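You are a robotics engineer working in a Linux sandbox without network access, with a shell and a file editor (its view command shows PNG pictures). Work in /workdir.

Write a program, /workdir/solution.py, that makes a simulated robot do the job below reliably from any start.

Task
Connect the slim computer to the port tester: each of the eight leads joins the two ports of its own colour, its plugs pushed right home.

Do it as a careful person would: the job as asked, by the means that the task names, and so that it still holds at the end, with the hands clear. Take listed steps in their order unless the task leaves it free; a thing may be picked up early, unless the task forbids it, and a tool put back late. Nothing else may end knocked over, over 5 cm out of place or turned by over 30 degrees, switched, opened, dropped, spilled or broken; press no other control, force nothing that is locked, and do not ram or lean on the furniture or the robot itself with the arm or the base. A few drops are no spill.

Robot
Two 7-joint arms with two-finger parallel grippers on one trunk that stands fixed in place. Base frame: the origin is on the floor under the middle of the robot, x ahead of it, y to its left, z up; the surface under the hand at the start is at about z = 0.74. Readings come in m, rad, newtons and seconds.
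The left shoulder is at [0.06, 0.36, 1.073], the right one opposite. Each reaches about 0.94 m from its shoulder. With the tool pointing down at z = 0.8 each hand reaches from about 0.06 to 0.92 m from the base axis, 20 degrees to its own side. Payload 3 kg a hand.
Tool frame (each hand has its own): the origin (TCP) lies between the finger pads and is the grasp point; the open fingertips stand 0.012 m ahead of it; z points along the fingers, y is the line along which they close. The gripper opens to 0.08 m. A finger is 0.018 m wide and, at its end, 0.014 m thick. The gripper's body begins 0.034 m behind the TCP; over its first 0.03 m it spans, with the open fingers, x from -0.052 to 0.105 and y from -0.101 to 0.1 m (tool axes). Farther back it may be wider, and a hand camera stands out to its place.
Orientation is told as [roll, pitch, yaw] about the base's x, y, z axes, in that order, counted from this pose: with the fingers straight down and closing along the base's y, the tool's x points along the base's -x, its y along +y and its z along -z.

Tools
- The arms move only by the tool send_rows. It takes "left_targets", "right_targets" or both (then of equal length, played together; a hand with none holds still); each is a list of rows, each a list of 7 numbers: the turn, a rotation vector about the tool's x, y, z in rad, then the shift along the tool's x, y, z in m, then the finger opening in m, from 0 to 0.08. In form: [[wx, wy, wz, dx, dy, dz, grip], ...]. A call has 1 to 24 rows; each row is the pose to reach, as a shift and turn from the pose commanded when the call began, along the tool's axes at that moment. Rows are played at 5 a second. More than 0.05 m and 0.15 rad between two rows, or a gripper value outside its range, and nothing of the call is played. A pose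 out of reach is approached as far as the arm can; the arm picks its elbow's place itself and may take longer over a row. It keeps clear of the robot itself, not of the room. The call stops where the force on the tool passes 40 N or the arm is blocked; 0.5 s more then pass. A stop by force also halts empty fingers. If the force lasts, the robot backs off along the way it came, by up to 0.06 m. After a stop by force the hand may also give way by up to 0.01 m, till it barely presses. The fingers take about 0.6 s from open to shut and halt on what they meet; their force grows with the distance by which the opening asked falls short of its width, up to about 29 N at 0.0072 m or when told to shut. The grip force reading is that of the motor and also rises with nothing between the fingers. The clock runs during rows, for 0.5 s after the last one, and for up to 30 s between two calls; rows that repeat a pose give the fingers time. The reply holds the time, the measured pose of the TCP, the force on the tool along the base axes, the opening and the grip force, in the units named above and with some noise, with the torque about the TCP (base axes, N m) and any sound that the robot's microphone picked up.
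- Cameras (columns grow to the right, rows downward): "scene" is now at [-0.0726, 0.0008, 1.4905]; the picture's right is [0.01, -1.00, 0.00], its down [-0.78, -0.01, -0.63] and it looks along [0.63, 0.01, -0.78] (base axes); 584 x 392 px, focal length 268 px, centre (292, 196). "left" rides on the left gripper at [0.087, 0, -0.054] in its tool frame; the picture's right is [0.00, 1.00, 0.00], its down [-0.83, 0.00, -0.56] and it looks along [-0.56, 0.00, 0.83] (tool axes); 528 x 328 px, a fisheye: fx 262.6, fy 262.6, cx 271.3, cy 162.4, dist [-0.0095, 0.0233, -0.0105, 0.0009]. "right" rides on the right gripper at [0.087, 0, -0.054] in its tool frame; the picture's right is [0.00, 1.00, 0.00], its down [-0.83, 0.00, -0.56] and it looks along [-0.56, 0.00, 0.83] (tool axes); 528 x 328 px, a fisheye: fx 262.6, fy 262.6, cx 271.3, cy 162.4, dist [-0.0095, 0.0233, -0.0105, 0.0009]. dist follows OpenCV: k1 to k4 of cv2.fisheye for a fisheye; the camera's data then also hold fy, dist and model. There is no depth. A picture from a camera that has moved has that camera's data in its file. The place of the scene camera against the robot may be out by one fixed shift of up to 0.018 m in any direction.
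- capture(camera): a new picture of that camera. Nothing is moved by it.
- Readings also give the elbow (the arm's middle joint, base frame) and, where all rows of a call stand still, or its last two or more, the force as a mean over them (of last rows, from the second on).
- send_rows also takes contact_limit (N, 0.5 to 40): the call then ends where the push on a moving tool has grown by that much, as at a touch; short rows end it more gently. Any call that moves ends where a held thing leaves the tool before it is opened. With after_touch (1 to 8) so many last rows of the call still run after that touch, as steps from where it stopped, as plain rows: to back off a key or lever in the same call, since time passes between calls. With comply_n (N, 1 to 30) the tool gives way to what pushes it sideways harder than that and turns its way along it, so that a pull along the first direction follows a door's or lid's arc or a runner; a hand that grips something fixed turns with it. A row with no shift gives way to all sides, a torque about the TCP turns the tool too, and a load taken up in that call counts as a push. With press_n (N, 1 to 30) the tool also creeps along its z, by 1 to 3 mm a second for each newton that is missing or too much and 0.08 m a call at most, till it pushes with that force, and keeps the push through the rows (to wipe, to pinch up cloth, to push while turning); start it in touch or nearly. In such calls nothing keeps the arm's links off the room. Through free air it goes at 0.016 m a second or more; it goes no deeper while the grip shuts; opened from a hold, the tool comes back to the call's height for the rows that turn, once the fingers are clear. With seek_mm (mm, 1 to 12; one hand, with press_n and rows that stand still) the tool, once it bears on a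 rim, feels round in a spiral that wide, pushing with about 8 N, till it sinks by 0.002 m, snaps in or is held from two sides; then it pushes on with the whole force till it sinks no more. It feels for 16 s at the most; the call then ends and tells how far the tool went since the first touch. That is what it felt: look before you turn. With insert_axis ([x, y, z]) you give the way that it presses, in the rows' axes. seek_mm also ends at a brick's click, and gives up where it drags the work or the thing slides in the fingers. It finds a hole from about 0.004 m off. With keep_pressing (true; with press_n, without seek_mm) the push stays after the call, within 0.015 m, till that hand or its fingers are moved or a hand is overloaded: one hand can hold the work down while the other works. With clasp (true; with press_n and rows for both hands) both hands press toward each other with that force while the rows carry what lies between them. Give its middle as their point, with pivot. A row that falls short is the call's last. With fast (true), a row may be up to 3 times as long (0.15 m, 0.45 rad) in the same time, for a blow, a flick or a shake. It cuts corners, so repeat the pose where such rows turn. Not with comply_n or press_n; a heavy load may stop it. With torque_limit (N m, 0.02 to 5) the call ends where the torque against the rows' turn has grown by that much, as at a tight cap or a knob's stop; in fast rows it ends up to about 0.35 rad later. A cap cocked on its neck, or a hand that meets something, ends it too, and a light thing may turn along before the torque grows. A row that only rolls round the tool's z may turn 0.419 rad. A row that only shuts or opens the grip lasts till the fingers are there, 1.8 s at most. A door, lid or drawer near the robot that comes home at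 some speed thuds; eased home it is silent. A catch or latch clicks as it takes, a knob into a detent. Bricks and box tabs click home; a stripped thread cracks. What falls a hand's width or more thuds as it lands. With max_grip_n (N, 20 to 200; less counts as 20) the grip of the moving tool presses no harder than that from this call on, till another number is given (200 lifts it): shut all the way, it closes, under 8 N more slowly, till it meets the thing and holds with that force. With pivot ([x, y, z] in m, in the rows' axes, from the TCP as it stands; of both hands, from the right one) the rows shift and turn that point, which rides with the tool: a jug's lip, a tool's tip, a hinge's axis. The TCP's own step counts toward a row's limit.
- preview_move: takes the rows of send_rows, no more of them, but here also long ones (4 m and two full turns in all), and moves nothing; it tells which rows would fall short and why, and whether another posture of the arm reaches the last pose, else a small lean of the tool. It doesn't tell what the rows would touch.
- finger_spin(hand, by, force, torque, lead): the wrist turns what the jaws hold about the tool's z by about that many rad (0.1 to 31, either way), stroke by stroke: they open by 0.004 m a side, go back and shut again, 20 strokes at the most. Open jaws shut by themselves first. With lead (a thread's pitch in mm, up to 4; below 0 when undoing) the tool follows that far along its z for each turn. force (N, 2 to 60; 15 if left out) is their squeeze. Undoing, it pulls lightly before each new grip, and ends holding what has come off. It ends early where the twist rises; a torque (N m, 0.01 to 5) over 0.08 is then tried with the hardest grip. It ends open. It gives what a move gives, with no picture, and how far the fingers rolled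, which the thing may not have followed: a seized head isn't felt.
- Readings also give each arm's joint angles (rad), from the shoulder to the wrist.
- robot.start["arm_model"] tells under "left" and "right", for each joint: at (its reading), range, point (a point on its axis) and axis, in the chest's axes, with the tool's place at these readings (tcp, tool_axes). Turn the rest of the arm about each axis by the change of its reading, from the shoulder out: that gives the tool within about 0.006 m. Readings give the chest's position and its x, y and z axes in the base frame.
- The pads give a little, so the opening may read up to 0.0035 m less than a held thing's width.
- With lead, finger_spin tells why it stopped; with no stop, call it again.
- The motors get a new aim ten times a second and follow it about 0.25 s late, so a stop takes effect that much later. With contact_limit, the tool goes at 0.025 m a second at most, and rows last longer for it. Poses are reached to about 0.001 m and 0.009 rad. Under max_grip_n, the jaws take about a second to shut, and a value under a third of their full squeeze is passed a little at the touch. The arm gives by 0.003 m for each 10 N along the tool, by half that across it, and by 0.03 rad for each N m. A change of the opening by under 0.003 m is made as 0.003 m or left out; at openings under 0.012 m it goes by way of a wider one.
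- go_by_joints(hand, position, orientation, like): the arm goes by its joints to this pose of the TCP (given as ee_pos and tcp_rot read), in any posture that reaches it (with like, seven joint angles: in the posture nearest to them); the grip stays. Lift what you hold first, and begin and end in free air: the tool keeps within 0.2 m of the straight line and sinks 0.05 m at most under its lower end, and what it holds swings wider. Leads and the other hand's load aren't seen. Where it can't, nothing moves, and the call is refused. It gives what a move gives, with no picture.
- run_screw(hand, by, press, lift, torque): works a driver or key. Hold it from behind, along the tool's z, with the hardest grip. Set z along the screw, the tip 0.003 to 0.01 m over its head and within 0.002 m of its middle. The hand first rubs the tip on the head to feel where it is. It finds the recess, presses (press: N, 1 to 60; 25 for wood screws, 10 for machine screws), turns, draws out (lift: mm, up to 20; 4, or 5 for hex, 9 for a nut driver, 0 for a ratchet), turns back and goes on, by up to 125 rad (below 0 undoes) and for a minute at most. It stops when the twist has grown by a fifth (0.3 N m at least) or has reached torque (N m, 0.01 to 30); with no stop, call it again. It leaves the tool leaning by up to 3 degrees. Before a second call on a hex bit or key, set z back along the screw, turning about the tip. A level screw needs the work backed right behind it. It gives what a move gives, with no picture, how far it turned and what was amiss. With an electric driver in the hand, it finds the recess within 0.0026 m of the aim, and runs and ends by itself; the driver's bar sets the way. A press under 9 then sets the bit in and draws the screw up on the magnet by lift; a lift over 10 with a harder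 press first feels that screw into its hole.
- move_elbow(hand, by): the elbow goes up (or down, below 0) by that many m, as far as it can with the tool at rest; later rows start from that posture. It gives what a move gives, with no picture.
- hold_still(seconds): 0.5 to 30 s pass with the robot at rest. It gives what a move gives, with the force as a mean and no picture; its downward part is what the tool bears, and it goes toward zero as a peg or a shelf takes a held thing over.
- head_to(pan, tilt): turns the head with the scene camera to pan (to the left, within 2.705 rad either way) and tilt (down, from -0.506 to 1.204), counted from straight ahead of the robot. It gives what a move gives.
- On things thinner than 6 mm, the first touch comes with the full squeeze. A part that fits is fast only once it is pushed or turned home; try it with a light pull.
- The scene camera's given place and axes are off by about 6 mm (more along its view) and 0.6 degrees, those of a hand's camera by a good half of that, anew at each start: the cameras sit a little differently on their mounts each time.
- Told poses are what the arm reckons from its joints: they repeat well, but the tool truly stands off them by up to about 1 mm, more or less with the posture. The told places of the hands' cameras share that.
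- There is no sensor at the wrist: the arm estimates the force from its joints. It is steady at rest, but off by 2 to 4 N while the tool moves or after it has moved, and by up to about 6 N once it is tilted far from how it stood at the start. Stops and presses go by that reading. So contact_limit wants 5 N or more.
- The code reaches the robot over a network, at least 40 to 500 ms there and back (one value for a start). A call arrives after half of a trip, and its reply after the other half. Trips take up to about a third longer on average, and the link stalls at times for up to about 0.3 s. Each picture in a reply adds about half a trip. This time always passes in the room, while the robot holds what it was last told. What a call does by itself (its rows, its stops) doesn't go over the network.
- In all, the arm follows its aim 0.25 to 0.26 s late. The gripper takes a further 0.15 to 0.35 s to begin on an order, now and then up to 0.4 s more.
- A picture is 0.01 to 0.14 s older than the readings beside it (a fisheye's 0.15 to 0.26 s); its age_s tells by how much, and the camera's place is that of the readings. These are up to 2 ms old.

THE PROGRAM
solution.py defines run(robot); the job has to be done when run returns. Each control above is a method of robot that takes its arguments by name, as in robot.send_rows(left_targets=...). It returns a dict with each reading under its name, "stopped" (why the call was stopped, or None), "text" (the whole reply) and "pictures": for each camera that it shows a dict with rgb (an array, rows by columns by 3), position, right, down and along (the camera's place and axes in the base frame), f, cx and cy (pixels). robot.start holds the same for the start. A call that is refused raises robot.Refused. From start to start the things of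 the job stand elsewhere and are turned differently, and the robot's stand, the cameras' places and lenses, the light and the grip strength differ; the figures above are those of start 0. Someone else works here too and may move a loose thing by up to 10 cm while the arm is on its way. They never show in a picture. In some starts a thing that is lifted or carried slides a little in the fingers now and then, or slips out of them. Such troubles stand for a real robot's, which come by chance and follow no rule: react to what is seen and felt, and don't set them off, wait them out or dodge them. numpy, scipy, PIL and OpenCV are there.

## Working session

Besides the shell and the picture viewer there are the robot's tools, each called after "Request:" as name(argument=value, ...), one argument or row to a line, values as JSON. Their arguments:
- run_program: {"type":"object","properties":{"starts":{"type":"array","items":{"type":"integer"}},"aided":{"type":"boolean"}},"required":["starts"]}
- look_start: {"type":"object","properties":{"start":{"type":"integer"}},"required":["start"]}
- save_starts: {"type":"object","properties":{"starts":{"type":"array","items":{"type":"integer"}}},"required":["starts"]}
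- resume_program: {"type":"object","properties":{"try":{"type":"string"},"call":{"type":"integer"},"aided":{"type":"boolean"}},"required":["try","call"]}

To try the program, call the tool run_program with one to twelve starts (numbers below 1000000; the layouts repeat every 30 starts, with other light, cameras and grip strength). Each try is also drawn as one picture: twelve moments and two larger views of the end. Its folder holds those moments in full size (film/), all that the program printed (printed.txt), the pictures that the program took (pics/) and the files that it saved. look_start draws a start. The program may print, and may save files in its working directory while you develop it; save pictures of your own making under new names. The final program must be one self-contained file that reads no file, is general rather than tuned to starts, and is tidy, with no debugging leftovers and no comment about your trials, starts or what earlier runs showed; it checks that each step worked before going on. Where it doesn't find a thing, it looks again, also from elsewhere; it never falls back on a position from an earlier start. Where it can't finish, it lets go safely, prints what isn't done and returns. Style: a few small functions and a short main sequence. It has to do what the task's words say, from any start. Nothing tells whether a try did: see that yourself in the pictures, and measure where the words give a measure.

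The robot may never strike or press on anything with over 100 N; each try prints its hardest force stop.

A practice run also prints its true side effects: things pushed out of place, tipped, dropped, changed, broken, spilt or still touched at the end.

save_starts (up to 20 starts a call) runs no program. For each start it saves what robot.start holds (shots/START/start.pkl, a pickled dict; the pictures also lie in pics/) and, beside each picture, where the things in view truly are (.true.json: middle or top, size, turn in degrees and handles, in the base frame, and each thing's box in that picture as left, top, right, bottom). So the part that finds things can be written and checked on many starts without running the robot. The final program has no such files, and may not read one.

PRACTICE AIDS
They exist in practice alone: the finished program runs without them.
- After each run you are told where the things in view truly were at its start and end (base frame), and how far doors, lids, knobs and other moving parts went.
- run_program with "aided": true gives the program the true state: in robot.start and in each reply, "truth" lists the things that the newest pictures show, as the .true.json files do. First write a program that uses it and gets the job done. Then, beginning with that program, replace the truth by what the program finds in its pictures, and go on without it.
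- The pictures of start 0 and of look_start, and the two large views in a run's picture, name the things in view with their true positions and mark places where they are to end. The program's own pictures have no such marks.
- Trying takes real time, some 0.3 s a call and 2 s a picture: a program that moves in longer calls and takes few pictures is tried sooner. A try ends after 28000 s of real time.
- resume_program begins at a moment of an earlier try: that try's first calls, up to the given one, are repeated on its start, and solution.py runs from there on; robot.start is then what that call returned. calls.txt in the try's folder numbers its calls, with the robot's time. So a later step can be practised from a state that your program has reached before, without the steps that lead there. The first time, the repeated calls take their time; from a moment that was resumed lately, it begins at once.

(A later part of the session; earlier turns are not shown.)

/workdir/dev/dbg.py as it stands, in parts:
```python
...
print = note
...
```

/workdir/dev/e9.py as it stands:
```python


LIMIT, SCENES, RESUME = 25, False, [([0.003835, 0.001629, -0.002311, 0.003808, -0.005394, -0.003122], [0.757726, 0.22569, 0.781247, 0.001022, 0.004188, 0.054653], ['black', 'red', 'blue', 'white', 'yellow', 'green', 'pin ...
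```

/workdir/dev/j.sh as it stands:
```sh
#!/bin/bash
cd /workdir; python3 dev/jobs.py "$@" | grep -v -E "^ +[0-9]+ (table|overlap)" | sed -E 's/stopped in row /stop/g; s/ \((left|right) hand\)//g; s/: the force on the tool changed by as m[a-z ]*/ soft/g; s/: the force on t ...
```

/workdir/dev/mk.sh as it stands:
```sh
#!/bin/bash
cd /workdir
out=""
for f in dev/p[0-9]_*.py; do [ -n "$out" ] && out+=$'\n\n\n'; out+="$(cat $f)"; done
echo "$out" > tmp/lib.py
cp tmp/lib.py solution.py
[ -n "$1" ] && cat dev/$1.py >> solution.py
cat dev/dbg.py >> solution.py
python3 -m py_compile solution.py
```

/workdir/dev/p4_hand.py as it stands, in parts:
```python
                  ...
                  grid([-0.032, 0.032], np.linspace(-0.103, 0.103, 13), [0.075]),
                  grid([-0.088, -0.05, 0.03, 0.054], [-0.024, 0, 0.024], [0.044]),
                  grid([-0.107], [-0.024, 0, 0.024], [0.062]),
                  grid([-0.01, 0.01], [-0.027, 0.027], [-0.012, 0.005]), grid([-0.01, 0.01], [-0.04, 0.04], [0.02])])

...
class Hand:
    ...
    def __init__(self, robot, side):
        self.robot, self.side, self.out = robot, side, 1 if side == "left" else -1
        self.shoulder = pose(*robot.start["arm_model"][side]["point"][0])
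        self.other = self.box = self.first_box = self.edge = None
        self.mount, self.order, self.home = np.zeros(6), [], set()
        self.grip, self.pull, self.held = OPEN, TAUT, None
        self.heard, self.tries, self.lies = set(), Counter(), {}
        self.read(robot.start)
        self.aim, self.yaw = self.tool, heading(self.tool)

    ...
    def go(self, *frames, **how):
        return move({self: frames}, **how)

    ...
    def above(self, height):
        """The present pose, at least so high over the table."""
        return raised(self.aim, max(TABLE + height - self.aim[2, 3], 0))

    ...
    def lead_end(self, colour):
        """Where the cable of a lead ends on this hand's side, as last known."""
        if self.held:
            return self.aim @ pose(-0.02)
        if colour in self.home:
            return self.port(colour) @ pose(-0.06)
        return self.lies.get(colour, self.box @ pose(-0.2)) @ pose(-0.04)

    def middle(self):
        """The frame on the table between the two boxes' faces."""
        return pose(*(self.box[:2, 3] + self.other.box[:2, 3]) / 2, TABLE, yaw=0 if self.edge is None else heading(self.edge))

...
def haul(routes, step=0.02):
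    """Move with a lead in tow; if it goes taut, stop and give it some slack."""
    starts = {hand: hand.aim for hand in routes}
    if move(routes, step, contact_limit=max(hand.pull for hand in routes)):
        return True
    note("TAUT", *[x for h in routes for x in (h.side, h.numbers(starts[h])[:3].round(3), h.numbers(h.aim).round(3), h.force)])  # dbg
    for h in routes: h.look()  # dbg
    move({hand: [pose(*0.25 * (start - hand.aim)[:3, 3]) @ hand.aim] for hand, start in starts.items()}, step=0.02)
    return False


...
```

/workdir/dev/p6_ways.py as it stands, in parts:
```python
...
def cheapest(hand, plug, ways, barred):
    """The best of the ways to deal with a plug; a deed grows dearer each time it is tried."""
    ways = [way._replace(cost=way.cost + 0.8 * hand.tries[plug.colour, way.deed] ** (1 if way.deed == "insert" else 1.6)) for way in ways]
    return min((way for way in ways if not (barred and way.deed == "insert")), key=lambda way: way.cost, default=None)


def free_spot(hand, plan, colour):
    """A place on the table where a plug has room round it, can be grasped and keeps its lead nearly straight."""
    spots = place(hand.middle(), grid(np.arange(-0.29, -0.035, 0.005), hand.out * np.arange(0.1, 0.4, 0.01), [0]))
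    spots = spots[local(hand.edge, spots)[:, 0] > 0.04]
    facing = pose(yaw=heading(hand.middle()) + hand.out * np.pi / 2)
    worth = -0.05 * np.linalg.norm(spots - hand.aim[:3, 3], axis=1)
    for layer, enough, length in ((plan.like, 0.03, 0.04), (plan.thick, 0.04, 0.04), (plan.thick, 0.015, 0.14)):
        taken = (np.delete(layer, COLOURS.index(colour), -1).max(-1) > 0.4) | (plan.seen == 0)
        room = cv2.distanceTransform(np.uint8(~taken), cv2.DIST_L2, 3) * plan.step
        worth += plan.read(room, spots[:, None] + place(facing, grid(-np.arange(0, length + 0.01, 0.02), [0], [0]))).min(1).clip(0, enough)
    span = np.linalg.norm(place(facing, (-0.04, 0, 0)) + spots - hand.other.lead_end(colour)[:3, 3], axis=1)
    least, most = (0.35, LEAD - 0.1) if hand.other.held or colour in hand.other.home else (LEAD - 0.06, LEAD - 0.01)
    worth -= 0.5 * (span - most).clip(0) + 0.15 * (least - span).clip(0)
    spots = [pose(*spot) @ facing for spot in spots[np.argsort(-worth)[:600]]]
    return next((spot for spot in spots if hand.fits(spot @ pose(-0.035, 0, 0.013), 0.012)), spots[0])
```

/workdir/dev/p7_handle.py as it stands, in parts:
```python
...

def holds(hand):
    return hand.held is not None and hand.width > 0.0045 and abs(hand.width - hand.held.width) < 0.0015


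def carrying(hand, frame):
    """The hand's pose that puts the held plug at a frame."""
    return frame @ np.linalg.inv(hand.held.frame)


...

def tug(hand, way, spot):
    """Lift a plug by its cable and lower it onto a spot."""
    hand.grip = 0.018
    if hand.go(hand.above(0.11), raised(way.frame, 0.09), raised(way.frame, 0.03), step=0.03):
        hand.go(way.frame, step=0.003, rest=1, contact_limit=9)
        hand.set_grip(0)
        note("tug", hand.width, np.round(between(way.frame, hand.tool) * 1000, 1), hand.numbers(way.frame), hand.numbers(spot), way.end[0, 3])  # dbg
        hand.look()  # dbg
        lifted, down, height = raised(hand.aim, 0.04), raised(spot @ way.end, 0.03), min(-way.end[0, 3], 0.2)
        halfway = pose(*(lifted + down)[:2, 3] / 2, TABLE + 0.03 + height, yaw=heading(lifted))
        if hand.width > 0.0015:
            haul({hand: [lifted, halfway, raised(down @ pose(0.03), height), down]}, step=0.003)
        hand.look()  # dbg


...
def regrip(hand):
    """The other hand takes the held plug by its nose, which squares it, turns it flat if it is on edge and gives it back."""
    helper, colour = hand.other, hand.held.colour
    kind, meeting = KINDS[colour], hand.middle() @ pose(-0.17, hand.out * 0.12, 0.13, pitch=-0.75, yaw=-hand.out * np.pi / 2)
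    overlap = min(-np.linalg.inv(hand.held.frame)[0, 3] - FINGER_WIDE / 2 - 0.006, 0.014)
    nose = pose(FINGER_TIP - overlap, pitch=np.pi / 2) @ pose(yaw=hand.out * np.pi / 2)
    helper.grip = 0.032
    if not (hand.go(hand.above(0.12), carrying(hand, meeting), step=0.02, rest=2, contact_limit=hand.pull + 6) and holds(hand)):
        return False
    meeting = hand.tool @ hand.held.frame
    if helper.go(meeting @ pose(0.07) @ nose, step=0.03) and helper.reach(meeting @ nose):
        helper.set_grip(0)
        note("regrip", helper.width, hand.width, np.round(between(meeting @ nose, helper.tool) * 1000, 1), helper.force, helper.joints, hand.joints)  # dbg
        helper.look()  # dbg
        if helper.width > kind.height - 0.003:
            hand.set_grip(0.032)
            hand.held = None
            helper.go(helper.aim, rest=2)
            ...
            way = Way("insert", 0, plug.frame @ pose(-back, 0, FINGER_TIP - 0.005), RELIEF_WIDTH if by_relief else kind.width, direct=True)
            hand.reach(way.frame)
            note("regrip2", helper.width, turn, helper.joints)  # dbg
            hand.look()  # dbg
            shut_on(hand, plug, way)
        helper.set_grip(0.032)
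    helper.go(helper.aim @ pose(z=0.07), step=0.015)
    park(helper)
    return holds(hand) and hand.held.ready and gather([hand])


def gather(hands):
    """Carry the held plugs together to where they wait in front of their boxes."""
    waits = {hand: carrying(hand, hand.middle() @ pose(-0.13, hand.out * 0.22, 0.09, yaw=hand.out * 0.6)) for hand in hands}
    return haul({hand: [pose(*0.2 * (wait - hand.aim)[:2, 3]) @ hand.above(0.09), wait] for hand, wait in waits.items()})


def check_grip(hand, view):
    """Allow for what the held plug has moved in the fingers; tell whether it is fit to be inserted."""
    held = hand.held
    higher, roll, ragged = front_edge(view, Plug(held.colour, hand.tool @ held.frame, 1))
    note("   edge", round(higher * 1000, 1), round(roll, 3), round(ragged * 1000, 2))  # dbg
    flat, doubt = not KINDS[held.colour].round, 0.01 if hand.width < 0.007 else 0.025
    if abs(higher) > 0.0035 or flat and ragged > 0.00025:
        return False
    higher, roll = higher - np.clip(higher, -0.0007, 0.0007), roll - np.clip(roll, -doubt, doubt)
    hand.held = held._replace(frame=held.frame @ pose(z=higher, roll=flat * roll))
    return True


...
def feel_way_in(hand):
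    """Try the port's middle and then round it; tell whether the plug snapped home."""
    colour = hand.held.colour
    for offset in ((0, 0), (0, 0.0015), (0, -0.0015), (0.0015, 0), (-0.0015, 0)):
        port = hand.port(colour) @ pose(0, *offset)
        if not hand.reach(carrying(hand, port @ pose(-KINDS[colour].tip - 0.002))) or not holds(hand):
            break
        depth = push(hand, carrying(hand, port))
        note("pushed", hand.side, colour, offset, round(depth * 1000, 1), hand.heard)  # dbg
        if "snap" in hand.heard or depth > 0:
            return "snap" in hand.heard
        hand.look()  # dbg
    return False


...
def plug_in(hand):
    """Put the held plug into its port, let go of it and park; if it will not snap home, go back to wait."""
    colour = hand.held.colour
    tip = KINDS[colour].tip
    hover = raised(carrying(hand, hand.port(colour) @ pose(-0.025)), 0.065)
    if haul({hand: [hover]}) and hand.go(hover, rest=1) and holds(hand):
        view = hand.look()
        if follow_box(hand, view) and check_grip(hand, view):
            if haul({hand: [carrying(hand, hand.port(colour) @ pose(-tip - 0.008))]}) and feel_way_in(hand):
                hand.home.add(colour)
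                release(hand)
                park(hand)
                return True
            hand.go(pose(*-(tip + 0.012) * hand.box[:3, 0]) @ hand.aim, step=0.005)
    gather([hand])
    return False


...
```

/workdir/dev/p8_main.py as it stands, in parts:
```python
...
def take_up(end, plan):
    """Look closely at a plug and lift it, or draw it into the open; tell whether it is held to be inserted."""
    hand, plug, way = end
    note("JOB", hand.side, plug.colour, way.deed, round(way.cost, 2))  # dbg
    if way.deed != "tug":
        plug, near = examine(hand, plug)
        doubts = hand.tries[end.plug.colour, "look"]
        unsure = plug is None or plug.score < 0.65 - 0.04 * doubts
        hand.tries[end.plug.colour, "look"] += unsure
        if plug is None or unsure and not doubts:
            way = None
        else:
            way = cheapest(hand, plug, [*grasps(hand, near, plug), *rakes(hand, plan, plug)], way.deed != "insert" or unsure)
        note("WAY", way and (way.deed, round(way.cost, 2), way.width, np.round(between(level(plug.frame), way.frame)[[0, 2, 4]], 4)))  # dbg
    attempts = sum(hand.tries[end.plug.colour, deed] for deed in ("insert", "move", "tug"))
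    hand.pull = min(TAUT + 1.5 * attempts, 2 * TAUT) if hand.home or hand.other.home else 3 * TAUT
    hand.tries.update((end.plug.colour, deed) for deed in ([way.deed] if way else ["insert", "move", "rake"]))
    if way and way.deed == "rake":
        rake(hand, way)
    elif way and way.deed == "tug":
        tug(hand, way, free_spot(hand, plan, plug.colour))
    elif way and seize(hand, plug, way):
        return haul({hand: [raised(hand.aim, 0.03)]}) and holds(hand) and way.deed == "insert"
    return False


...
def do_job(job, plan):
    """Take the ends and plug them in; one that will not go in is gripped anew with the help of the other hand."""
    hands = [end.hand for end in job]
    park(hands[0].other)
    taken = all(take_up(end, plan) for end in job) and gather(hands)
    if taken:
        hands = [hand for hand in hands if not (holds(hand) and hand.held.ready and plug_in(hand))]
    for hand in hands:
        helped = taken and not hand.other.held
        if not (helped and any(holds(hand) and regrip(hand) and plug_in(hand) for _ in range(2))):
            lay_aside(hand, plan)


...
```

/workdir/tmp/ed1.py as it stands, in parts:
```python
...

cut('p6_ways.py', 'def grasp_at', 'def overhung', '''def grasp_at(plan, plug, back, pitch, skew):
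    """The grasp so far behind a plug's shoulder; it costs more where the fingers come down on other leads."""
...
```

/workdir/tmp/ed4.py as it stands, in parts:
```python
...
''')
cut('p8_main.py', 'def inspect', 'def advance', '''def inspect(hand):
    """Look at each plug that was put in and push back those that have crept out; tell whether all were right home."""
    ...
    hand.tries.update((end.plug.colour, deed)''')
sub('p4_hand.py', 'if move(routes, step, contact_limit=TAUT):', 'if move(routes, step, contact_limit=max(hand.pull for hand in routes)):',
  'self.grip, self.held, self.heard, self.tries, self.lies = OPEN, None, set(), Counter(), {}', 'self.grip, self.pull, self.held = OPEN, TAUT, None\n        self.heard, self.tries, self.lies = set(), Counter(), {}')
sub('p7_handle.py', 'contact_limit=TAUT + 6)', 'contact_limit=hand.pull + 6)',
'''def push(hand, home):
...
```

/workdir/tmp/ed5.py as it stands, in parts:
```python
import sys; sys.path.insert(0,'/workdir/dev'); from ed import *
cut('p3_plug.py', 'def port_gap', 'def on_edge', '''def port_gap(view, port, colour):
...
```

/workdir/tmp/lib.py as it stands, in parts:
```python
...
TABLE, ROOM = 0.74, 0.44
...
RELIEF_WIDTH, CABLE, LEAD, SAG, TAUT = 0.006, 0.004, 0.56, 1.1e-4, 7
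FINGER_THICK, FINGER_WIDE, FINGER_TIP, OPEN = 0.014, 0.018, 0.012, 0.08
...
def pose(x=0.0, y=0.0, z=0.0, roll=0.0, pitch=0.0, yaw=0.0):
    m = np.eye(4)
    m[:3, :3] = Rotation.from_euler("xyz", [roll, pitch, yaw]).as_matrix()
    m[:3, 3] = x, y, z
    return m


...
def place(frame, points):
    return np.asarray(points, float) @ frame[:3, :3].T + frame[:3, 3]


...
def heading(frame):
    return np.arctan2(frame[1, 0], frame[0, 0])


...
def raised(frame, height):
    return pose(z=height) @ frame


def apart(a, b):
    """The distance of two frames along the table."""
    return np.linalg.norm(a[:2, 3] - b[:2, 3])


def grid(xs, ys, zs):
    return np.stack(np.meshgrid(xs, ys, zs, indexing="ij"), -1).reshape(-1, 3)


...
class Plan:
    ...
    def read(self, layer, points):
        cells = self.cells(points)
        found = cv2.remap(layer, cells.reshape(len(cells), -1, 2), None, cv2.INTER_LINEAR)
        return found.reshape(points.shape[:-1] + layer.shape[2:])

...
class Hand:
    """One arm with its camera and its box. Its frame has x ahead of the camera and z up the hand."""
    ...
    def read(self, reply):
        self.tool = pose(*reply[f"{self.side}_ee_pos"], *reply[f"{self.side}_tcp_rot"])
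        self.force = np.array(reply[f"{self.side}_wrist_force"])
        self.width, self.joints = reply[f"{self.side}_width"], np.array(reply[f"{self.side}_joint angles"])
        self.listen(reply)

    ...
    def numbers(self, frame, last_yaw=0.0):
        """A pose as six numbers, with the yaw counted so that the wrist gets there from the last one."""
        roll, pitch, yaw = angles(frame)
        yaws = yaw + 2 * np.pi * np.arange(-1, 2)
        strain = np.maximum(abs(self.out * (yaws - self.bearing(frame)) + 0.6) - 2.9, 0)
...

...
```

View /workdir/tmp/a.png

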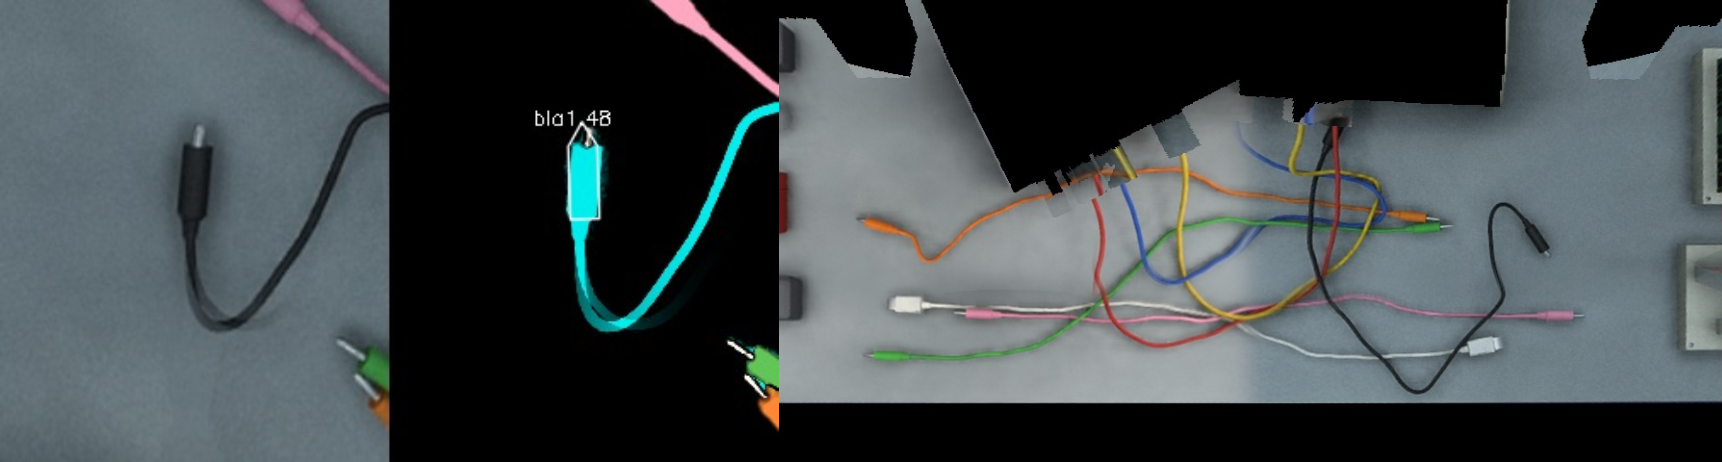

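```bash
cd /workdir && mkdir -p old/v8 && cp dev/p?_*.py old/v8/ && cat > /tmp/e1.py <<'E'
import sys; sys.path.insert(0,'/workdir/dev'); from ed import *
sub('p4_hand.py',
'''                  grid([-0.088, -0.05, 0.03, 0.054], [-0.024, 0, 0.024], [0.044]),
                  grid([-0.107], [-0.024, 0, 0.024], [0.062]),
''','''                  grid([-0.07, -0.05, 0.03, 0.054], [-0.024, 0, 0.024], [0.044]),
                  np.linspace((-0.088, -0.026, 0.044), (-0.108, -0.026, 0.062), 5),
                  np.linspace((-0.088, 0.026, 0.044), (-0.108, 0.026, 0.062), 5),
''',
'''        self.grip, self.pull, self.held = OPEN, TAUT, None
        self.heard, self.tries, self.lies = set(), Counter(), {}
''','''        self.grip, self.lead, self.held = OPEN, None, None
        self.heard, self.tries, self.tried, self.lies = set(), Counter(), [], {}
''',
'''    def middle(self):
''','''    def pull(self):
        """How hard the lead in hand may be drawn: least when its other end is home, more when it has snagged before."""
        if self.lead in self.other.home:
            return TAUT
        return min(TAUT + 2 * self.tries[self.lead, "snag"], 2 * TAUT) if self.home or self.other.home else 3 * TAUT

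    def middle(self):
''',
'''contact_limit=max(hand.pull for hand in routes)):
        return True
''','''contact_limit=max(hand.pull() for hand in routes)):
        return True
    for hand in routes:
        hand.tries[hand.lead, "snag"] += 1
''')
sub('p6_ways.py',
'''    """The best of the ways to deal with a plug; a deed grows dearer each time it is tried."""
    ways = [way._replace(cost=way.cost + 0.8 * hand.tries[plug.colour, way.deed] ** (1 if way.deed == "insert" else 1.6)) for way in ways]
    return min((way for way in ways if not (barred and way.deed == "insert")), key=lambda way: way.cost, default=None)
''','''    """The best of the ways to deal with a plug; a deed grows dearer each time it is tried, most of all in the same place."""
    def weighed(way):
        repeats = sum(apart(way.frame, frame) < 0.005 for frame in hand.tried)
        return way._replace(cost=way.cost + 0.8 * hand.tries[plug.colour, way.deed] + repeats)

    return min((weighed(way) for way in ways if not (barred and way.deed == "insert")), key=lambda way: way.cost, default=None)
''',
'''0.15 * (least - span).clip(0)''','''0.3 * (least - span).clip(0)''')
sub('p7_handle.py',
'''def holds(hand):
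    return hand.held is not None and hand.width > 0.0045 and abs(hand.width - hand.held.width) < 0.0015
''','''def holds(hand):
    return hand.held is not None and hand.width > 0.0045


def holds_ready(hand):
    """Whether the plug was taken fit to be inserted, and still sits so."""
    return holds(hand) and hand.held.ready and abs(hand.width - hand.held.width) < 0.0015
''',
'''        lifted, down, height = raised(hand.aim, 0.04), raised(spot @ way.end, 0.03), min(-way.end[0, 3], 0.2)
        halfway = pose(*(lifted + down)[:2, 3] / 2, TABLE + 0.03 + height, yaw=heading(lifted))
        if hand.width > 0.0015:
            haul({hand: [lifted, halfway, raised(down @ pose(0.03), height), down]}, step=0.003)
''','''        lifted, down, height = raised(hand.aim, 0.04), raised(spot @ way.end, 0.03), min(-way.end[0, 3], 0.2)
        halfway = pose(*(lifted + down)[:2, 3] / 2, TABLE + 0.03 + height, yaw=heading(lifted))
        route = [tethered(hand, frame, LEAD + way.end[0, 3] - 0.04) for frame in (halfway, raised(down @ pose(0.03), height), down)]
        if hand.width > 0.0015:
            haul({hand: [lifted, *route]}, step=0.003)
''',
'''def tug(hand, way, spot):
''','''def tethered(hand, frame, length):
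    """The pose, drawn in so that this much cable reaches it if the lead's other end is home."""
    offset = (frame - hand.other.lead_end(hand.lead))[:3, 3]
    return pose(*offset * min(length / np.linalg.norm(offset) - 1, 0)) @ frame if hand.lead in hand.other.home else frame


def tug(hand, way, spot):
''',
'''    helper.grip = 0.032
    if not (hand.go(hand.above(0.12), carrying(hand, meeting), step=0.02, rest=2, contact_limit=hand.pull + 6) and holds(hand)):
        return False
''','''    helper.grip, hand.held = 0.032, hand.held._replace(ready=False)
    if not (hand.go(hand.above(0.12), carrying(hand, meeting), step=0.02, rest=2, contact_limit=hand.pull() + 6) and holds(hand)):
        return False
''',
'''    return holds(hand) and hand.held.ready and gather([hand])''','''    return holds_ready(hand) and gather([hand])''',
'''flat and ragged > 0.00025:''','''flat and (ragged > 0.00025 or abs(roll) > 0.18):''',
''' or not holds(hand):
            break
        depth''',''' or not holds_ready(hand):
            break
        depth''',
'''hand.go(hover, rest=1) and holds(hand):''','''hand.go(hover, rest=1) and holds_ready(hand):''')
sub('p8_main.py',
'''    attempts = sum(hand.tries[end.plug.colour, deed] for deed in ("insert", "move", "tug"))
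    hand.pull = min(TAUT + 1.5 * attempts, 2 * TAUT) if hand.home or hand.other.home else 3 * TAUT
    hand.tries.update((end.plug.colour, deed) for deed in ([way.deed] if way else ["insert", "move", "rake"]))
''','''    hand.lead = end.plug.colour
    hand.tries.update((hand.lead, deed) for deed in ({end.way.deed, way.deed} if way else ["insert", "move", "rake"]))
    hand.tried.append((way or end.way).frame)
''',
'''if not (holds(hand) and hand.held.ready and plug_in(hand))]''','''if not (holds_ready(hand) and plug_in(hand))]''')
E
python3 /tmp/e1.py && dev/mk.sh e7 && echo ok; W=210 dev/j.sh 039_start126 039_start127 | grep -v -E "OK[-0-9.]+$" | head -120
```

```text
ok
== 039_start126
   20 left 5.7 blaredbluwhiyelgrepinora [0.7007 0.1143 0.7809 -0.0008 -0.0016 0.1432] 0.19 [1. 1. 1. 1. 1. 1. 1. 1.]
   39 right 4.9 blublayelredpinwhioragre [0.7098 -0.1818 0.7814 -0.0005 0.0027 0.049] 0.15 [1. 0.9 1. 1. 1. 0.7 1. 1.]
50 p22 Rgre rake 3.8: fit0.82 rake len0.087
72 p30 Lblu rake 3.8: fit0.87 rake len0.064
95 p38 Lblu insert 1.24: fit0.87 insert(1.06 b27) dn1.1 w15.1
158 p48 Rbla insert 0.06: fit0.86 insert(0.0 b25) w10.9
   214 CREEP left black 0.005 1.5 [9.7 1.2 -1.5]
226 p58 Rora insert 1.0: fit0.82 insert(1.0 b21) <stop7 soft> dn4.0
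252 p66 Lyel insert 2.18: fit0.87 insert(1.71 b37) r5.9 w5.9
   300 DROPPED right yellow (2, True)
311 p76 Ryel rake 3.02: fit0.38 roll1.5 NOWAY
326 p82 Ryel tug 3.14: tug 0.0025 <stop19 HARD> TAUT <stop1 HARD>
355 p93 Ryel insert 1.6: fit0.87 roll1.4 move(2.12 b25) w12.6 put <thud>
379 p100 Ryel insert 1.66: fit0.87 roll1.6 move(4.03 b21) w12.6 put
458 p117 Lgre move 1.59: fit0.83 move(1.53 b17 p0.50) w9.0 put
488 p127 Lpin insert 1.0: fit0.45 NOWAY
505 p133 Rgre insert 1.71: fit0.79 insert(1.71 b37) r5.9 w5.9
574 p143 Rora insert 0.8: fit0.84 insert(0.8 b21) w8.7
583 p145 Lora insert 0.0: fit0.82 insert(0.0 b21) w8.7
   599 DROPPED right orange (4, False)
639 p157 Rora rake 10.3: fit0.71 rake <stop2 HARD> dn30.0 len0.044
667 p169 Rora rake 10.57: fit0.72 rake <stop2 HARD> dn29.4 len0.044
695 p181 Rora rake 12.43: fit0.71 rake <stop2 HARD> dn29.5 len0.044
723 p193 Rora rake 14.63: fit0.72 rake <stop2 HARD> dn29.5 len0.044
751 p205 Rora tug 6.99: <stop11 soft> tug 0.0034 <stop19 soft> TAUT
776 p216 Rora move 4.2: fit0.82 move(4.2 b21) dn1.3 w8.7 put
848 p237 Rred insert 1.21: fit0.91 insert(1.21 b39) r5.9 w5.9
859 p239 Lred insert 0.21: fit0.89 insert(0.21 b39) r5.9 w5.9 e-1.1/0.006 OK0.9 BOXl76[-0.1, 0.1, -0.1, 4.6]
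   894 DROPPED left red (5, True)
912 p251 Lred tug 3.06: tug 0.0
934 p261 Lred tug 3.86: tug 0.0
957 p271 Lred tug 5.57: tug 0.0 BOXl120[-0.1, 2.0, -0.9, 0.5]
979 p281 Lred tug 7.78: tug 0.0 BOXl116[-0.5, -1.6, -0.3, -0.5]
1001 p291 Lred tug 10.41: tug 0.0
1023 p301 Lred tug 13.57: tug 0.0
1045 p311 Lpin insert 0.8: fit0.78 insert(0.8 b21) w8.7
1121 p325 Rwhi move 1.2: fit0.84 move(1.2 b23) w15.4 put
1153 p335 Lred tug 17.12: tug 0.0
1175 p345 Lwhi move 2.2: fit0.55 roll0.2 up[3.2, 4.8] NOWAY
1196 p355 Lwhi move 3.09: fit0.55 roll0.2 up[2.9, 4.9] move(3.15 b6) w17.1 put
1230 p366 Lwhi insert 1.01: fit0.68 up[3.5, 9.4] insert(1.01 b38) r0.0 w0.0
1262 p377 Lwhi tug 2.66: <stop11 soft> tug 0.0028
1290 p387 Rwhi move 2.03: fit0.87 up[2.3, 2.4] move(2.68 b1) w16.8 put
1321 p397 Rwhi tug 2.66: <stop11 soft> tug 0.0031 <stop5 soft> TAUT
1350 p408 Rwhi tug 3.46: <stop11 soft> tug 0.0 <stop1 HARD> noway:Lred
1372 p418 Rwhi move 3.63: fit0.89 up[0.3, 6.2] move(3.69 b26) w15.4 put
1401 p428 Lwhi insert 4.54: fit0.66 insert(2.81 b39) dn1.9 r5.9 w5.9
1414 p430 Rwhi insert 0.0: fit0.88 up[0.9, 4.0] insert(0.03 b19) w15.4 <stop11 soft> TAUT <stop1 soft> TAUT put put BOXl112[-1.2, 2.2, 0.4, -15.4]
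1455 p443 Lwhi insert 4.53: fit0.57 roll1.4 insert(4.21 b27) dn1.4 w16.5
1464 p445 Rwhi insert 0.8: fit0.81 up[1.1, 4.8] insert(0.8 b23) w15.4 <stop9 soft> TAUT <stop4 soft> put <stop12 soft> TAUT <thud | stop5: the force on the tool changed by > TAUT put
1511 p459 Lwhi insert 3.41: fit0.41 up[3.7, 3.4] move(3.96 b1) <stop7 soft> dn2.4
1543 p471 Lwhi insert 3.41: fit0.3 up[4.9, 1.6] move(6.84 b23) <stop7 soft> dn7.0
1576 p483 Lwhi insert 3.41: fit0.8 up[7.1, 2.7] move(8.71 b30) dn-1.2 w17.1 put noway:Lred
1609 p494 Rwhi rake 0.8: fit0.83 roll1.6 rake len0.027
1637 p506 Lwhi insert 3.41: fit0.75 up[2.5, 6.3] insert(3.41 b39) r0.0 w0.0
1670 p517 Lwhi tug 3.7: tug 0.0028
1698 p527 Lwhi insert 4.21: fit0.65 up[5.8, 7.7] insert(4.21 b39) r5.3 r5.6 w5.6
1714 p529 Rwhi insert 2.73: fit0.59 roll-0.2 NOWAY put <thud>
1742 p539 Lwhi insert 5.01: fit0.87 up[-0.4, 8.6] insert(5.01 b37) r5.6 w5.6
   1822 CREEP right white 0.005 2.7 [8.6 0.2 -3.3]
 regrip 0.0084 regrip2 0.0084 r5.6 w5.6 <left far> TAUT <left far> <left far> TAUT <left far> <stop15 soft> put <thud>
   1858 Not plugged in on the left: red, white
== 039_start127
   20 left 5.4 blaredbluwhiyelgrepinora [0.6683 0.1624 0.7813 0.0017 -0.0022 -0.025] 0.18 [1. 1. 1. 0.9 1. 1. 1. 1.]
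   39 right 5.4 blublayelredpinwhioragre [0.6694 -0.1337 0.7821 0.0015 0.0035 -0.0116] 0.14 [1. 1. 1. 1. 1. 0.7 1. 1.]
50 p22 Lblu move 2.06: fit0.89 move(2.0 b23) w15.3 put
75 p29 Lgre rake 3.8: fit0.81 rake len0.069
97 p37 Lblu insert 0.0: fit0.86 insert(0.0 b23) w15.1
161 p47 Rora insert 1.0: fit0.8 insert(1.06 b17) w8.5
   218 CREEP left orange 0.005 2.8 [8.9 -0.9 -3.2]
229 p57 Lgre insert 1.0: fit0.81 insert(1.0 b21) dn1.1 w8.5
238 p59 Rgre insert 0.0: fit0.83 insert(0.0 b21) w8.5 e-0.5/-0.028 OK0.6 <thud>
   273 DROPPED right green (2, True)
285 p67 Rgre rake 1.3: fit0.81 rake dn1.5 len0.064
307 p75 Rgre rake 2.1: fit0.81 rake dn1.2 len0.069
329 p83 Rgre rake 3.73: fit0.81 rake dn1.1 len0.074
350 p91 Rgre tug 5.68: tug 0.0031 <stop12 soft> TAUT
412 p105 Lyel insert 0.0: fit0.87 insert(0.01 b21) w14.1
   469 CREEP right yellow 0.0075 7.0 [3.1 2. -0.5]
480 p115 Lbla insert 0.0: fit0.89 insert(0.0 b25) w10.6
489 p117 Rbla insert 0.0: fit0.85 insert(0.0 b25) w10.6 <thud>
   504 DROPPED left black (4, False)
541 p129 Lbla rake 1.3: fit0.87 rake dn1.8 len0.054
562 p137 Lbla rake 2.1: fit0.89 rake dn1.5 len0.064
584 p145 Lbla tug 3.06: tug 0.0028
643 p158 Lpin insert 1.0: fit0.77 insert(1.0 b21) <stop7 soft> dn1.3 w8.5
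652 p160 Rpin insert 0.0: fit0.79 insert(0.0 b21) w8.5 e-0.1/-0.019 OK0.9 <thud>
   690 DROPPED right pink (5, True)
701 p168 Rpin tug 3.07: tug 0.0022 <stop8 soft> TAUT <stop2 HARD>
725 p175 Rpin rake 0.8: fit0.8 up[0.9, 8.2] rake len0.029
785 p190 Lwhi insert 1.21: fit0.88 roll0.2 insert(0.55 b39) r5.5 r5.5 w5.5
852 p200 Rred insert 1.81: fit0.82 insert(1.81 b27) w19.0
862 p202 Lred insert 0.21: fit0.9 insert(0.25 b39) r5.7 w5.7 BOXl69[-0.4, 0.2, 0.0, 3.9] e-1.2/0.002 OK1.5 regrip 0.0101 regrip2 0.0101 r5.7 w5.7
   917 DROPPED right red (7, True)
930 p212 Rred insert 2.01: fit0.32 roll0.2 up[4.6, 8.4] NOWAY
945 p218 Rred insert 2.81: fit0.35 roll-0.3 up[2.5, 8.1] move(4.21 b38) r0.0 w0.0
967 p225 Rred insert 2.81: fit0.57 up[5.4, 12.2] insert(2.81 b38) r2.8 r2.2 w2.2
994 p232 Rred insert 5.21: fit0.65 up[2.4, 11.7] insert(3.61 b37) r2.4 r2.2 w2.2
1019 p239 Rred insert 4.99: fit0.58 up[3.0, 11.7] insert(4.41 b37) r2.4 r2.1 w2.1
1045 p246 Rred insert 7.21: fit0.57 up[3.2, 11.7] move(5.84 b37) r2.4 r2.4 w2.4
1071 p253 Rred insert 7.01: fit0.56 up[2.9, 11.7] insert(5.21 b37) r2.5 r2.2 w2.2
1097 p260 Rred tug 7.17: <stop12 soft> tug 0.0035 <pop, pop> [seat left orange 2.0]
   1137 PRESS left orange 0.0020000000000000018
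 r5.7 w5.7 [seat right yellow None] [seat right white None]
1204 p292 Ryel rake 10.3: fit0.88 rake dn2.1 len0.069
1226 p300 Rred tug 5.02: <stop12 soft> tug 0.0
1243 p306 Ryel rake 11.1: fit0.88 rake dn2.2 len0.064
1266 p314 Rred insert 5.9: fit0.53 up[3.3, 8.4] insert(5.8 b23) dn2.1 w2.5
1286 p321 Rred insert 6.69: fit0.74 up[2.2, 6.5] insert(6.67 b23) dn1.9 w21.1 <pop> regrip 0.0104 regrip2 0.0102 w19.0 <right far> TAUT <right far> <right far> TAUT <right far> <stop15 soft> put [seat left blue
   1357 PRESS left blue 0.0030000000000000027
 r0.0 w0.0 [seat right blue None]
1390 p359 Ryel tug 6.84: <stop11 soft> tug 0.0
1412 p369 Ryel tug 7.62: <stop12 soft> tug 0.0
1434 p379 Ryel tug 9.25: <stop11 soft> tug 0.0
1456 p389 Rblu move 2.2: fit0.84 up[0.8, 5.2] move(3.41 b38) r5.5 r5.5 w5.5 put noway:Lblu
1491 p399 Rblu rake 1.23: fit0.88 up[0.1, 7.7] rake len0.034 noway:Lblu
1519 p411 Ryel tug 12.74: <stop12 soft> tug 0.0029 <stop16 soft> TAUT <stop4 soft> TAUT <pop, thud> noway:Lblu [seat left yellow None] [seat right pink 1.0] [seat right white 1.6] [seat right green 1.2]
   1582 PRESS right white 0.0016000000000000016
 r5.5 r5.5 w5.5
```

```bash
cd /workdir && awk -F'[][ ]' '$2>=1826 && $2<=1850' runs/039_start126/log.txt | cut -c1-330 | head -20; echo; awk -F'[][ ]' '$2>=1292 && $2<=1320' runs/039_start127/log.txt | cut -c1-330 | head -14; echo;  awk -F'[][ ]' '$2>=639 && $2<=650' runs/039_start126/log.txt | cut -c1-300 | head -14
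```

```text
[1831 t=3772 p550] regrip 0.0084 0.0059 [-0.5  2.7  0.8  3.6 -0.7  8.4] [1.1 1.2 5.1] [ 0.159  0.606  0.583  1.991  1.227  0.4   -0.585] [-0.719  1.222  0.963  1.78  -2.848 -0.576  1.178]
[1837 t=3782 p551] regrip2 0.0084 0.0 [ 0.162  0.607  0.579  1.991  1.223  0.396 -0.581]
[1841 t=3787 p552]    relief 0.0056
[1841 t=3787 p552] took left white 0.0056 [ 0.0375 -0.0071 -0.0064 -0.0068] [-0.7 -1.  -0.8]
[1845 t=3797 p552]    reply: left hand out of reach, approached as far as the arm can: row 13 (row 13: joint 6, 7 at its end (1 is at the shoulder); short by 0.001 m and 0.07 rad)
[1845 t=3797 p552] TAUT left [0.537 0.119 0.851] [ 0.541  0.15   0.844  0.016 -0.342 -0.377] [ 0.7 -1.4 -0.6]
[1848 t=3800 p553]    reply: left hand out of reach, approached as far as the arm can: row 1 (row 1: joint 6, 7 at its end (1 is at the shoulder); short by 0.015 m and 0.0 rad)
[1849 t=3805 p553]    reply: left hand out of reach, approached as far as the arm can: row 7 (row 7: joint 6, 7 at its end (1 is at the shoulder); short by 0.004 m and 0.122 rad)
[1849 t=3805 p553] TAUT left [0.54  0.143 0.844] [ 0.478  0.142  0.806 -0.01  -0.319 -0.16 ] [-0.4 -1.1 -0.4]

[1293 t=2914 p323] down [ 0.1 -0.3  1.9 -5.   2.  -1.6] [-1.2  1.3  2.9] [-0.384  0.778  0.752  2.143 -0.988  0.618  0.532]
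[1294 t=2916 p323] took right red 0.0211 [ 0.0224 -0.0132  0.1021  0.1555] [0.8 2.2 5. ]
[1297 t=2923 p324]    reply: heard: pop
[1303 t=2940 p324] regrip 0.0104 0.021 [ 0.1  0.6 -0.7  0.3 -0.1  3.3] [ 0.9 -2.3 -0.5] [-0.19   0.815  1.037  2.147  0.756  0.037 -0.253] [-0.627  0.925  0.775  1.981 -2.536 -0.555  0.958]
[1309 t=2950 p325] regrip2 0.0102 -0.0 [-0.192  0.819  1.038  2.147  0.756  0.035 -0.255]
[1311 t=2953 p326] took right red 0.019 [ 0.024  -0.0072  0.0028 -0.0018] [-1.3  0.8  0.9]
[1315 t=2965 p326]    reply: right hand out of reach, approached as far as the arm can: row 14 (row 14: joint 6, 7 at its end (1 is at the shoulder); short by 0.002 m and 0.07 rad)
[1315 t=2965 p326] TAUT right [ 0.498 -0.128  0.857] [ 0.511 -0.173  0.843  0.004 -0.31   0.286] [-1.4  3.2 -0.7]
[1318 t=2968 p327]    reply: right hand out of reach, approached as far as the arm can: row 1 (row 1: joint 6, 7 at its end (1 is at the shoulder); short by 0.014 m and 0.017 rad)
[1319 t=2972 p327]    reply: right hand out of reach, approached as far as the arm can: row 5 (row 5: joint 6, 7 at its end (1 is at the shoulder); short by 0.001 m and 0.07 rad)
[1319 t=2972 p327] TAUT right [ 0.507 -0.163  0.846] [ 0.473 -0.167  0.807  0.005 -0.299  0.115] [-0.9  1.5  1. ]

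[639 t=1254 p157] JOB right orange rake 10.3
[640 t=1256 p157]    joints [-0.482  0.808  0.564  1.583 -0.309  1.148  0.583]
[642 t=1258 p158]    joints [-0.257  0.99   0.569  1.26  -0.326  1.269  0.712]
[643 t=1258 p159] fit orange 0.71 [ 0.6955 -0.2885  0.7437] [ 0.0006  0.0162 -0.3551] 3.0 [-1.3 -0.8]
[643 t=1258 p159] WAY ('rake', 10.3, None, array([-0.0168,  0.0165, -0.1972]))
[647 t=1264 p159]    reply: stopped in row 2 (right hand): the force on the tool passed its limit at 46 N (the readings are from after the stop); the commanded pose is now the measured one
[647 t=1264 p159] rake down [  4.3  -0.5  30.   -9.5 -10.   -2.3] [-5.1 -1.3  9.4] 0.044
```

```bash
cd /workdir && python3 - <<'E'
import glob,re
for f in sorted(glob.glob('runs/03[3-9]*/log.txt')):
    L=open(f).read().split('\n')
    for i,l in enumerate(L):
        if '] regrip 0' in l:
            a=re.findall(r'\[[-\d. e]+\]',l)
            far=any('out of reach' in x for x in L[i:i+9])
            prev=[x for x in L[:i] if '] down' in x]
            print(f[5:17],l.split()[0][1:],re.sub(' +',' ',a[-1]),'FAR' if far else '')
E
```

```text
033_start94/ 507 [-2.15 -0.194 2.278 2.621 1.415 0.892 -2.641] 
033_start95/ 672 [-1.89 -0.218 2.042 2.602 1.377 0.96 -2.567] 
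033_start95/ 687 [-1.89 -0.241 2.051 2.597 1.398 0.97 -2.574] 
033_start95/ 754 [ 0.332 0.08 -0.082 2.625 1.162 0.628 -2.368] 
033_start95/ 786 [ 0.525 0.073 -0.284 2.628 1.166 0.646 -2.367] 
034_start92/ 673 [-1.637 -0.311 2.094 2.588 1.721 0.871 -2.552] 
034_start99/ 417 [-1.213 1.087 1.203 2.325 -0.51 0.503 -1.307] 
037_start100 217 [-0.028 0.087 0.358 2.642 1.365 0.651 -2.475] 
037_start100 253 [ 0.572 0.099 -0.257 2.632 1.435 0.738 -2.524] 
037_start100 342 [-1.496 -0.419 1.801 2.627 1.611 1.084 -2.541] 
037_start100 381 [-1.56 -0.346 1.873 2.623 1.585 1.011 -2.546] 
037_start100 486 [-2.002 -0.145 2.313 2.625 1.468 0.81 -2.527] 
037_start100 525 [-1.913 -0.166 2.225 2.623 1.487 0.833 -2.539] 
037_start100 630 [-2.005 -0.138 2.314 2.628 1.463 0.805 -2.525] 
037_start100 743 [-1.904 -0.155 2.227 2.628 1.484 0.813 -2.525] 
037_start100 887 [-1.84 -0.176 2.15 2.628 1.497 0.852 -2.536] 
037_start100 926 [-1.918 -0.161 2.232 2.627 1.491 0.831 -2.541] 
037_start100 1087 [-2.042 -0.138 2.351 2.627 1.471 0.81 -2.531] 
037_start100 1198 [-1.866 -0.182 2.178 2.623 1.499 0.85 -2.539] 
037_start100 1375 [-1.616 -0.552 1.833 2.623 1.724 1.382 -2.649] 
037_start100 1414 [-1.464 -0.49 1.77 2.625 1.642 1.147 -2.541] 
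037_start100 1573 [-2.089 -0.129 2.403 2.628 1.457 0.792 -2.527] 
037_start100 1611 [-1.923 -0.157 2.241 2.625 1.484 0.822 -2.532] 
037_start100 1823 [-1.974 -0.14 2.29 2.63 1.477 0.806 -2.527] 
037_start100 1936 [-1.901 -0.164 2.217 2.623 1.485 0.833 -2.531] 
037_start100 2289 [-1.587 -0.707 1.77 2.642 1.784 1.569 -2.66 ] 
037_start101 958 [-1.054 1.162 1.19 2.379 -0.871 0.37 -0.876] 
037_start101 978 [-1.051 1.154 1.189 2.382 -0.853 0.361 -0.885] 
037_start101 1238 [-1.094 1.253 1.22 2.365 -1. 0.442 -0.799] 
037_start101 1259 [-1.08 1.244 1.208 2.36 -1.012 0.431 -0.787] 
037_start120 372 [-1.314 1.168 1.265 2.525 -0.653 0.712 -1.143] 
037_start120 395 [-1.381 1.173 1.176 2.656 -1.096 0.384 -0.838] 
037_start126 676 [-0.543 1.009 0.846 1.777 -2.833 -0.569 1.316] 
037_start126 694 [-0.45 0.909 0.764 1.778 -2.834 -0.572 1.382] 
037_start127 982 [-2.033 -0.351 2.33 2.433 1.51 0.941 -2.48 ] 
037_start129 548 [-1.229 1.162 1.23 2.309 -0.656 0.548 -1.185] 
037_start129 1122 [-0.935 1.382 1.203 2.197 -0.883 0.382 -0.922] 
038_start150 734 [-2.042 -0.171 2.327 2.616 1.475 0.831 -2.555] 
038_start155 512 [-2.131 -0.204 2.267 2.609 1.384 0.916 -2.608] 
038_start155 535 [-2.061 -0.236 2.194 2.604 1.41 0.956 -2.615] 
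038_start160 611 [-0.773 0.73 0.754 2.257 -2.55 -0.489 0.894] 
039_start100 162 [-0.761 0.73 0.771 2.25 -2.56 -0.49 0.922] 
039_start100 1731 [-1.45 1.471 1.223 2.485 -0.677 0.871 -1.21 ] 
039_start100 1852 [-0.599 0.764 0.819 2.204 -2.51 -0.382 1.028] 
039_start101 656 [-1.173 1.246 1.22 2.41 -1. 0.463 -0.84 ] 
039_start101 683 [-1.169 1.258 1.218 2.405 -1.007 0.469 -0.838] 
039_start101 1285 [-1.15 1.157 1.211 2.426 -0.848 0.407 -0.941] 
039_start101 1341 [-1.133 1.152 1.196 2.423 -0.843 0.387 -0.942] 
039_start101 1764 [-2.142 -0.358 2.419 2.358 1.459 0.939 -2.429] 
039_start101 1821 [-2.121 -0.368 2.407 2.36 1.477 0.939 -2.442] 
039_start101 1936 [-2.107 -0.375 2.388 2.354 1.468 0.951 -2.426] 
039_start120 1040 [-1.613 -0.386 2.007 2.588 1.754 1.031 -2.588] 
039_start120 1175 [-0.588 0.763 0.787 2.183 -2.517 -0.41 1.025] 
039_start125 960 [-1.061 1.1 0.941 2.128 -2.854 -0.572 0.974] 
039_start126 418 [-1.22 1.213 1.223 2.4 -0.869 0.483 -0.984] 
039_start126 1831 [-0.719 1.222 0.963 1.78 -2.848 -0.576 1.178] FAR
039_start127 898 [-1.157 1.176 1.206 2.473 -0.991 0.377 -0.806] 
039_start127 1303 [-0.627 0.925 0.775 1.981 -2.536 -0.555 0.958] FAR
```

```bash
cd /workdir && awk -F'[][ ]' '$2>=128 && $2<=163' runs/039_start100/log.txt | grep -v -E " end |push " | cut -c1-250 | head -24; sed -n '150,160p' runs/039_start100/calls.txt | cut -c1-150; cat dev/res.sh
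```

```text
[128 t=263 p48]    joints [-0.367  0.274  0.97   2.656  0.258  0.23   1.641]
[130 t=264 p49]    joints [-1.044  0.234  1.815  2.983  0.494  0.068  1.585]
[131 t=264 p50] fit blue 0.81 [0.3367 0.067  0.7469] [0.2056 0.0241 1.2964] 0.5 [2.4 3. ]
[131 t=264 p50] WAY ('insert', np.float64(0.09), np.float64(0.016), array([-0.016 ,  0.0094,  0.    ]))
[135 t=272 p50] down [-0.4 -0.1  0.1 -5.  -0.   0.6] [ 0.  -0.8  0.4] [ 1.119  0.4   -0.169  2.616  0.464  0.141  1.799]
[136 t=274 p50] took left blue 0.0169 [ 0.0164 -0.0095  0.2106  0.0241] [ 0.2 -0.9  0.3]
[138 t=276 p51] JOB right blue insert 0.0
[139 t=279 p51]    joints [-0.745  0.195  0.347  2.512  0.29   0.642  0.698]
[141 t=281 p52]    joints [-0.644  0.428  0.375  2.171  0.157  0.726  0.93 ]
[142 t=281 p53] fit blue 0.86 [ 0.5196 -0.4553  0.7473] [ 1.5737  0.0034 -1.3227] 0.5 [-0.7 -0.6]
[142 t=281 p53] WAY ('insert', 0.81, np.float64(0.016), array([-0.027 ,  0.0055,  0.    ]))
[145 t=287 p53] down [-0.5 -0.3  0.  -2.   0.  -0.3] [ 0.9 -0.5  1.2] [-0.346  0.463  0.14   2.478 -0.298  0.216  1.395]
[146 t=289 p53] took right blue 0.0085 [ 0.0274 -0.0054  1.5728 -0.    ] [ 1.7 -0.1  1.3]
[151 t=306 p54] put [ 0.4674  0.1524  0.7576  0.     -0.0241  1.5708] [-0.7 -0.5  0.1 -0.   3.1 -1.8] 0.0169
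[162 t=354 p54] regrip 0.0155 0.0085 [ 0.1  0.7 -0.7  1.8  2.1  1.9] [ 1.7 -0.9  0.2] [ 0.068  0.768  0.986  2.054  1.325 -0.023 -0.63 ] [-0.761  0.73   0.771  2.25  -2.56  -0.49   0.922]
150 304.7 s send_rows
151 306.1 s send_rows
152 307.8 s send_rows
153 326.2 s send_rows
154 331.6 s send_rows
155 332.5 s send_rows
156 338.4 s go_by_joints
157 344.0 s send_rows
158 345.2 s send_rows
159 349.9 s send_rows
160 351.5 s send_rows
#!/bin/bash
# res.sh RUN CALL LIMIT : build for resuming at a checkpoint
cd /workdir
R=$(grep "CHECKPOINT $2 " runs/$1/log.txt | sed "s/.*CHECKPOINT $2 //")
[ -z "$R" ] && { echo no such checkpoint; exit 1; }
printf "\n\nLIMIT, SCENES, RESUME = $3, False, %s\n" "$R" > dev/e9.py
dev/mk.sh e9
```

```bash
cd /workdir && cp tmp/lib.py solution.py && cat >> solution.py <<'E'


def note(*a): print(*a)
def run(robot):
    np.set_printoptions(precision=3, suppress=True)
    try: h = Hand(robot, "right")
    except Exception as e:
        print("start keys", list(robot.start)); raise
    h.grip = 0
    mid = pose(0.68, 0.0, TABLE)
    wait = h.aim
    meet = mid @ pose(-0.17, -0.12, 0.13, pitch=-0.75, yaw=np.pi / 2) @ pose(-0.027, 0, 0.0055)
    print("wait", h.numbers(wait), h.joints)
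    for by in (0, 0.3, -0.3):
        if by:
            try:
                r = robot.move_elbow(hand="right", by=by); h.read(r); print(by, r["right_elbow"], h.joints, [l for l in r["text"].split("\n") if "elbow" in l and "_elbow" not in l])
            except robot.Refused as e: print(e)
        print("meet", h.go(h.above(0.12), meet, step=0.02, rest=2), h.joints)
        print("back", h.go(wait, step=0.02, rest=2), h.joints)
E
```

```text
(no output)
```

Request:
resume_program(
  try="039_start100",
  call=156,
)

```text
start 100: the program ran to its end; ended at 378 s after 14 calls; force stops 0; side effects: pt blue lead b is still touched; picture: runs/040_start100/film.png
truly, at the start (base frame, m): black test lead middle [0.395, -0.147, 0.743]; black test plug middle [0.335, 0.15, 0.746], turned 16.0 degrees; black test plug middle [0.433, -0.448, 0.746], turned -172.0 degrees; red test lead middle [0.433, 0.007, 0.742]; red test plug middle [0.443, 0.309, 0.745], turned -2.0 degrees; red test plug middle [0.439, -0.295, 0.745], turned -174.0 degrees; blue test lead middle [0.517, -0.105, 0.742]; blue test plug middle [0.515, 0.198, 0.744], turned 0.0 degrees; blue test plug middle [0.519, -0.407, 0.744], turned -180.0 degrees; white test lead middle [0.365, 0.015, 0.743]; white test plug middle [0.36, 0.307, 0.744], turned 16.0 degrees; white test plug middle [0.357, -0.279, 0.744], turned 179.0 degrees; yellow test lead middle [0.467, -0.067, 0.742]; yellow test plug middle [0.452, 0.236, 0.746], turned 3.0 degrees; yellow test plug middle [0.482, -0.37, 0.746], turned -177.0 degrees; green test lead middle [0.566, 0.033, 0.742]
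truly, at the end (base frame, m): black test lead middle [0.395, -0.147, 0.743]; black test plug middle [0.335, 0.15, 0.746], turned 16.0 degrees; black test plug middle [0.433, -0.448, 0.746], turned -172.0 degrees; red test lead middle [0.433, 0.007, 0.742]; red test plug middle [0.443, 0.309, 0.745], turned -2.0 degrees; red test plug middle [0.439, -0.295, 0.745], turned -173.0 degrees; blue test lead middle [0.464, -0.075, 0.762]; blue test plug middle [0.466, 0.144, 0.75], turned -25.0 degrees; blue test plug middle [0.461, -0.253, 0.829], turned -68.0 degrees; white test lead middle [0.365, 0.015, 0.743]; white test plug middle [0.36, 0.307, 0.744], turned 17.0 degrees; white test plug middle [0.357, -0.279, 0.744], turned 179.0 degrees; yellow test lead middle [0.458, -0.068, 0.742]; yellow test plug middle [0.452, 0.235, 0.746], turned 3.0 degrees; yellow test plug middle [0.481, -0.366, 0.746], turned -155.0 degrees; green test lead middle [0.533, 0.04, 0.744]
wait [ 0.45  -0.245  0.836 -0.004 -0.002 -0.599] [-0.236  0.12   0.485  2.702 -0.182  0.339  1.016]
meet True [-0.529  0.841  0.723  1.913 -2.7   -0.569  1.197]
back True [-0.368  0.131  0.606  2.702 -0.23   0.335  1.047]
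0.3 [0.1781, -0.355, 1.3771] [-0.368  0.131  0.606  2.702 -0.23   0.335  1.047] []
meet True [-0.527  0.845  0.721  1.911 -2.695 -0.571  1.192]
back True [-0.354  0.134  0.592  2.698 -0.234  0.342  1.052]
-0.3 [0.2039, -0.6522, 1.0921] [-1.367  1.485  1.477  2.573 -1.607  1.449  1.805] []
meet True [-1.248  1.447  1.255  2.41  -1.236  0.611 -0.71 ]
back True [-1.307  1.021  1.408  2.581 -1.386  1.03   1.773]
```

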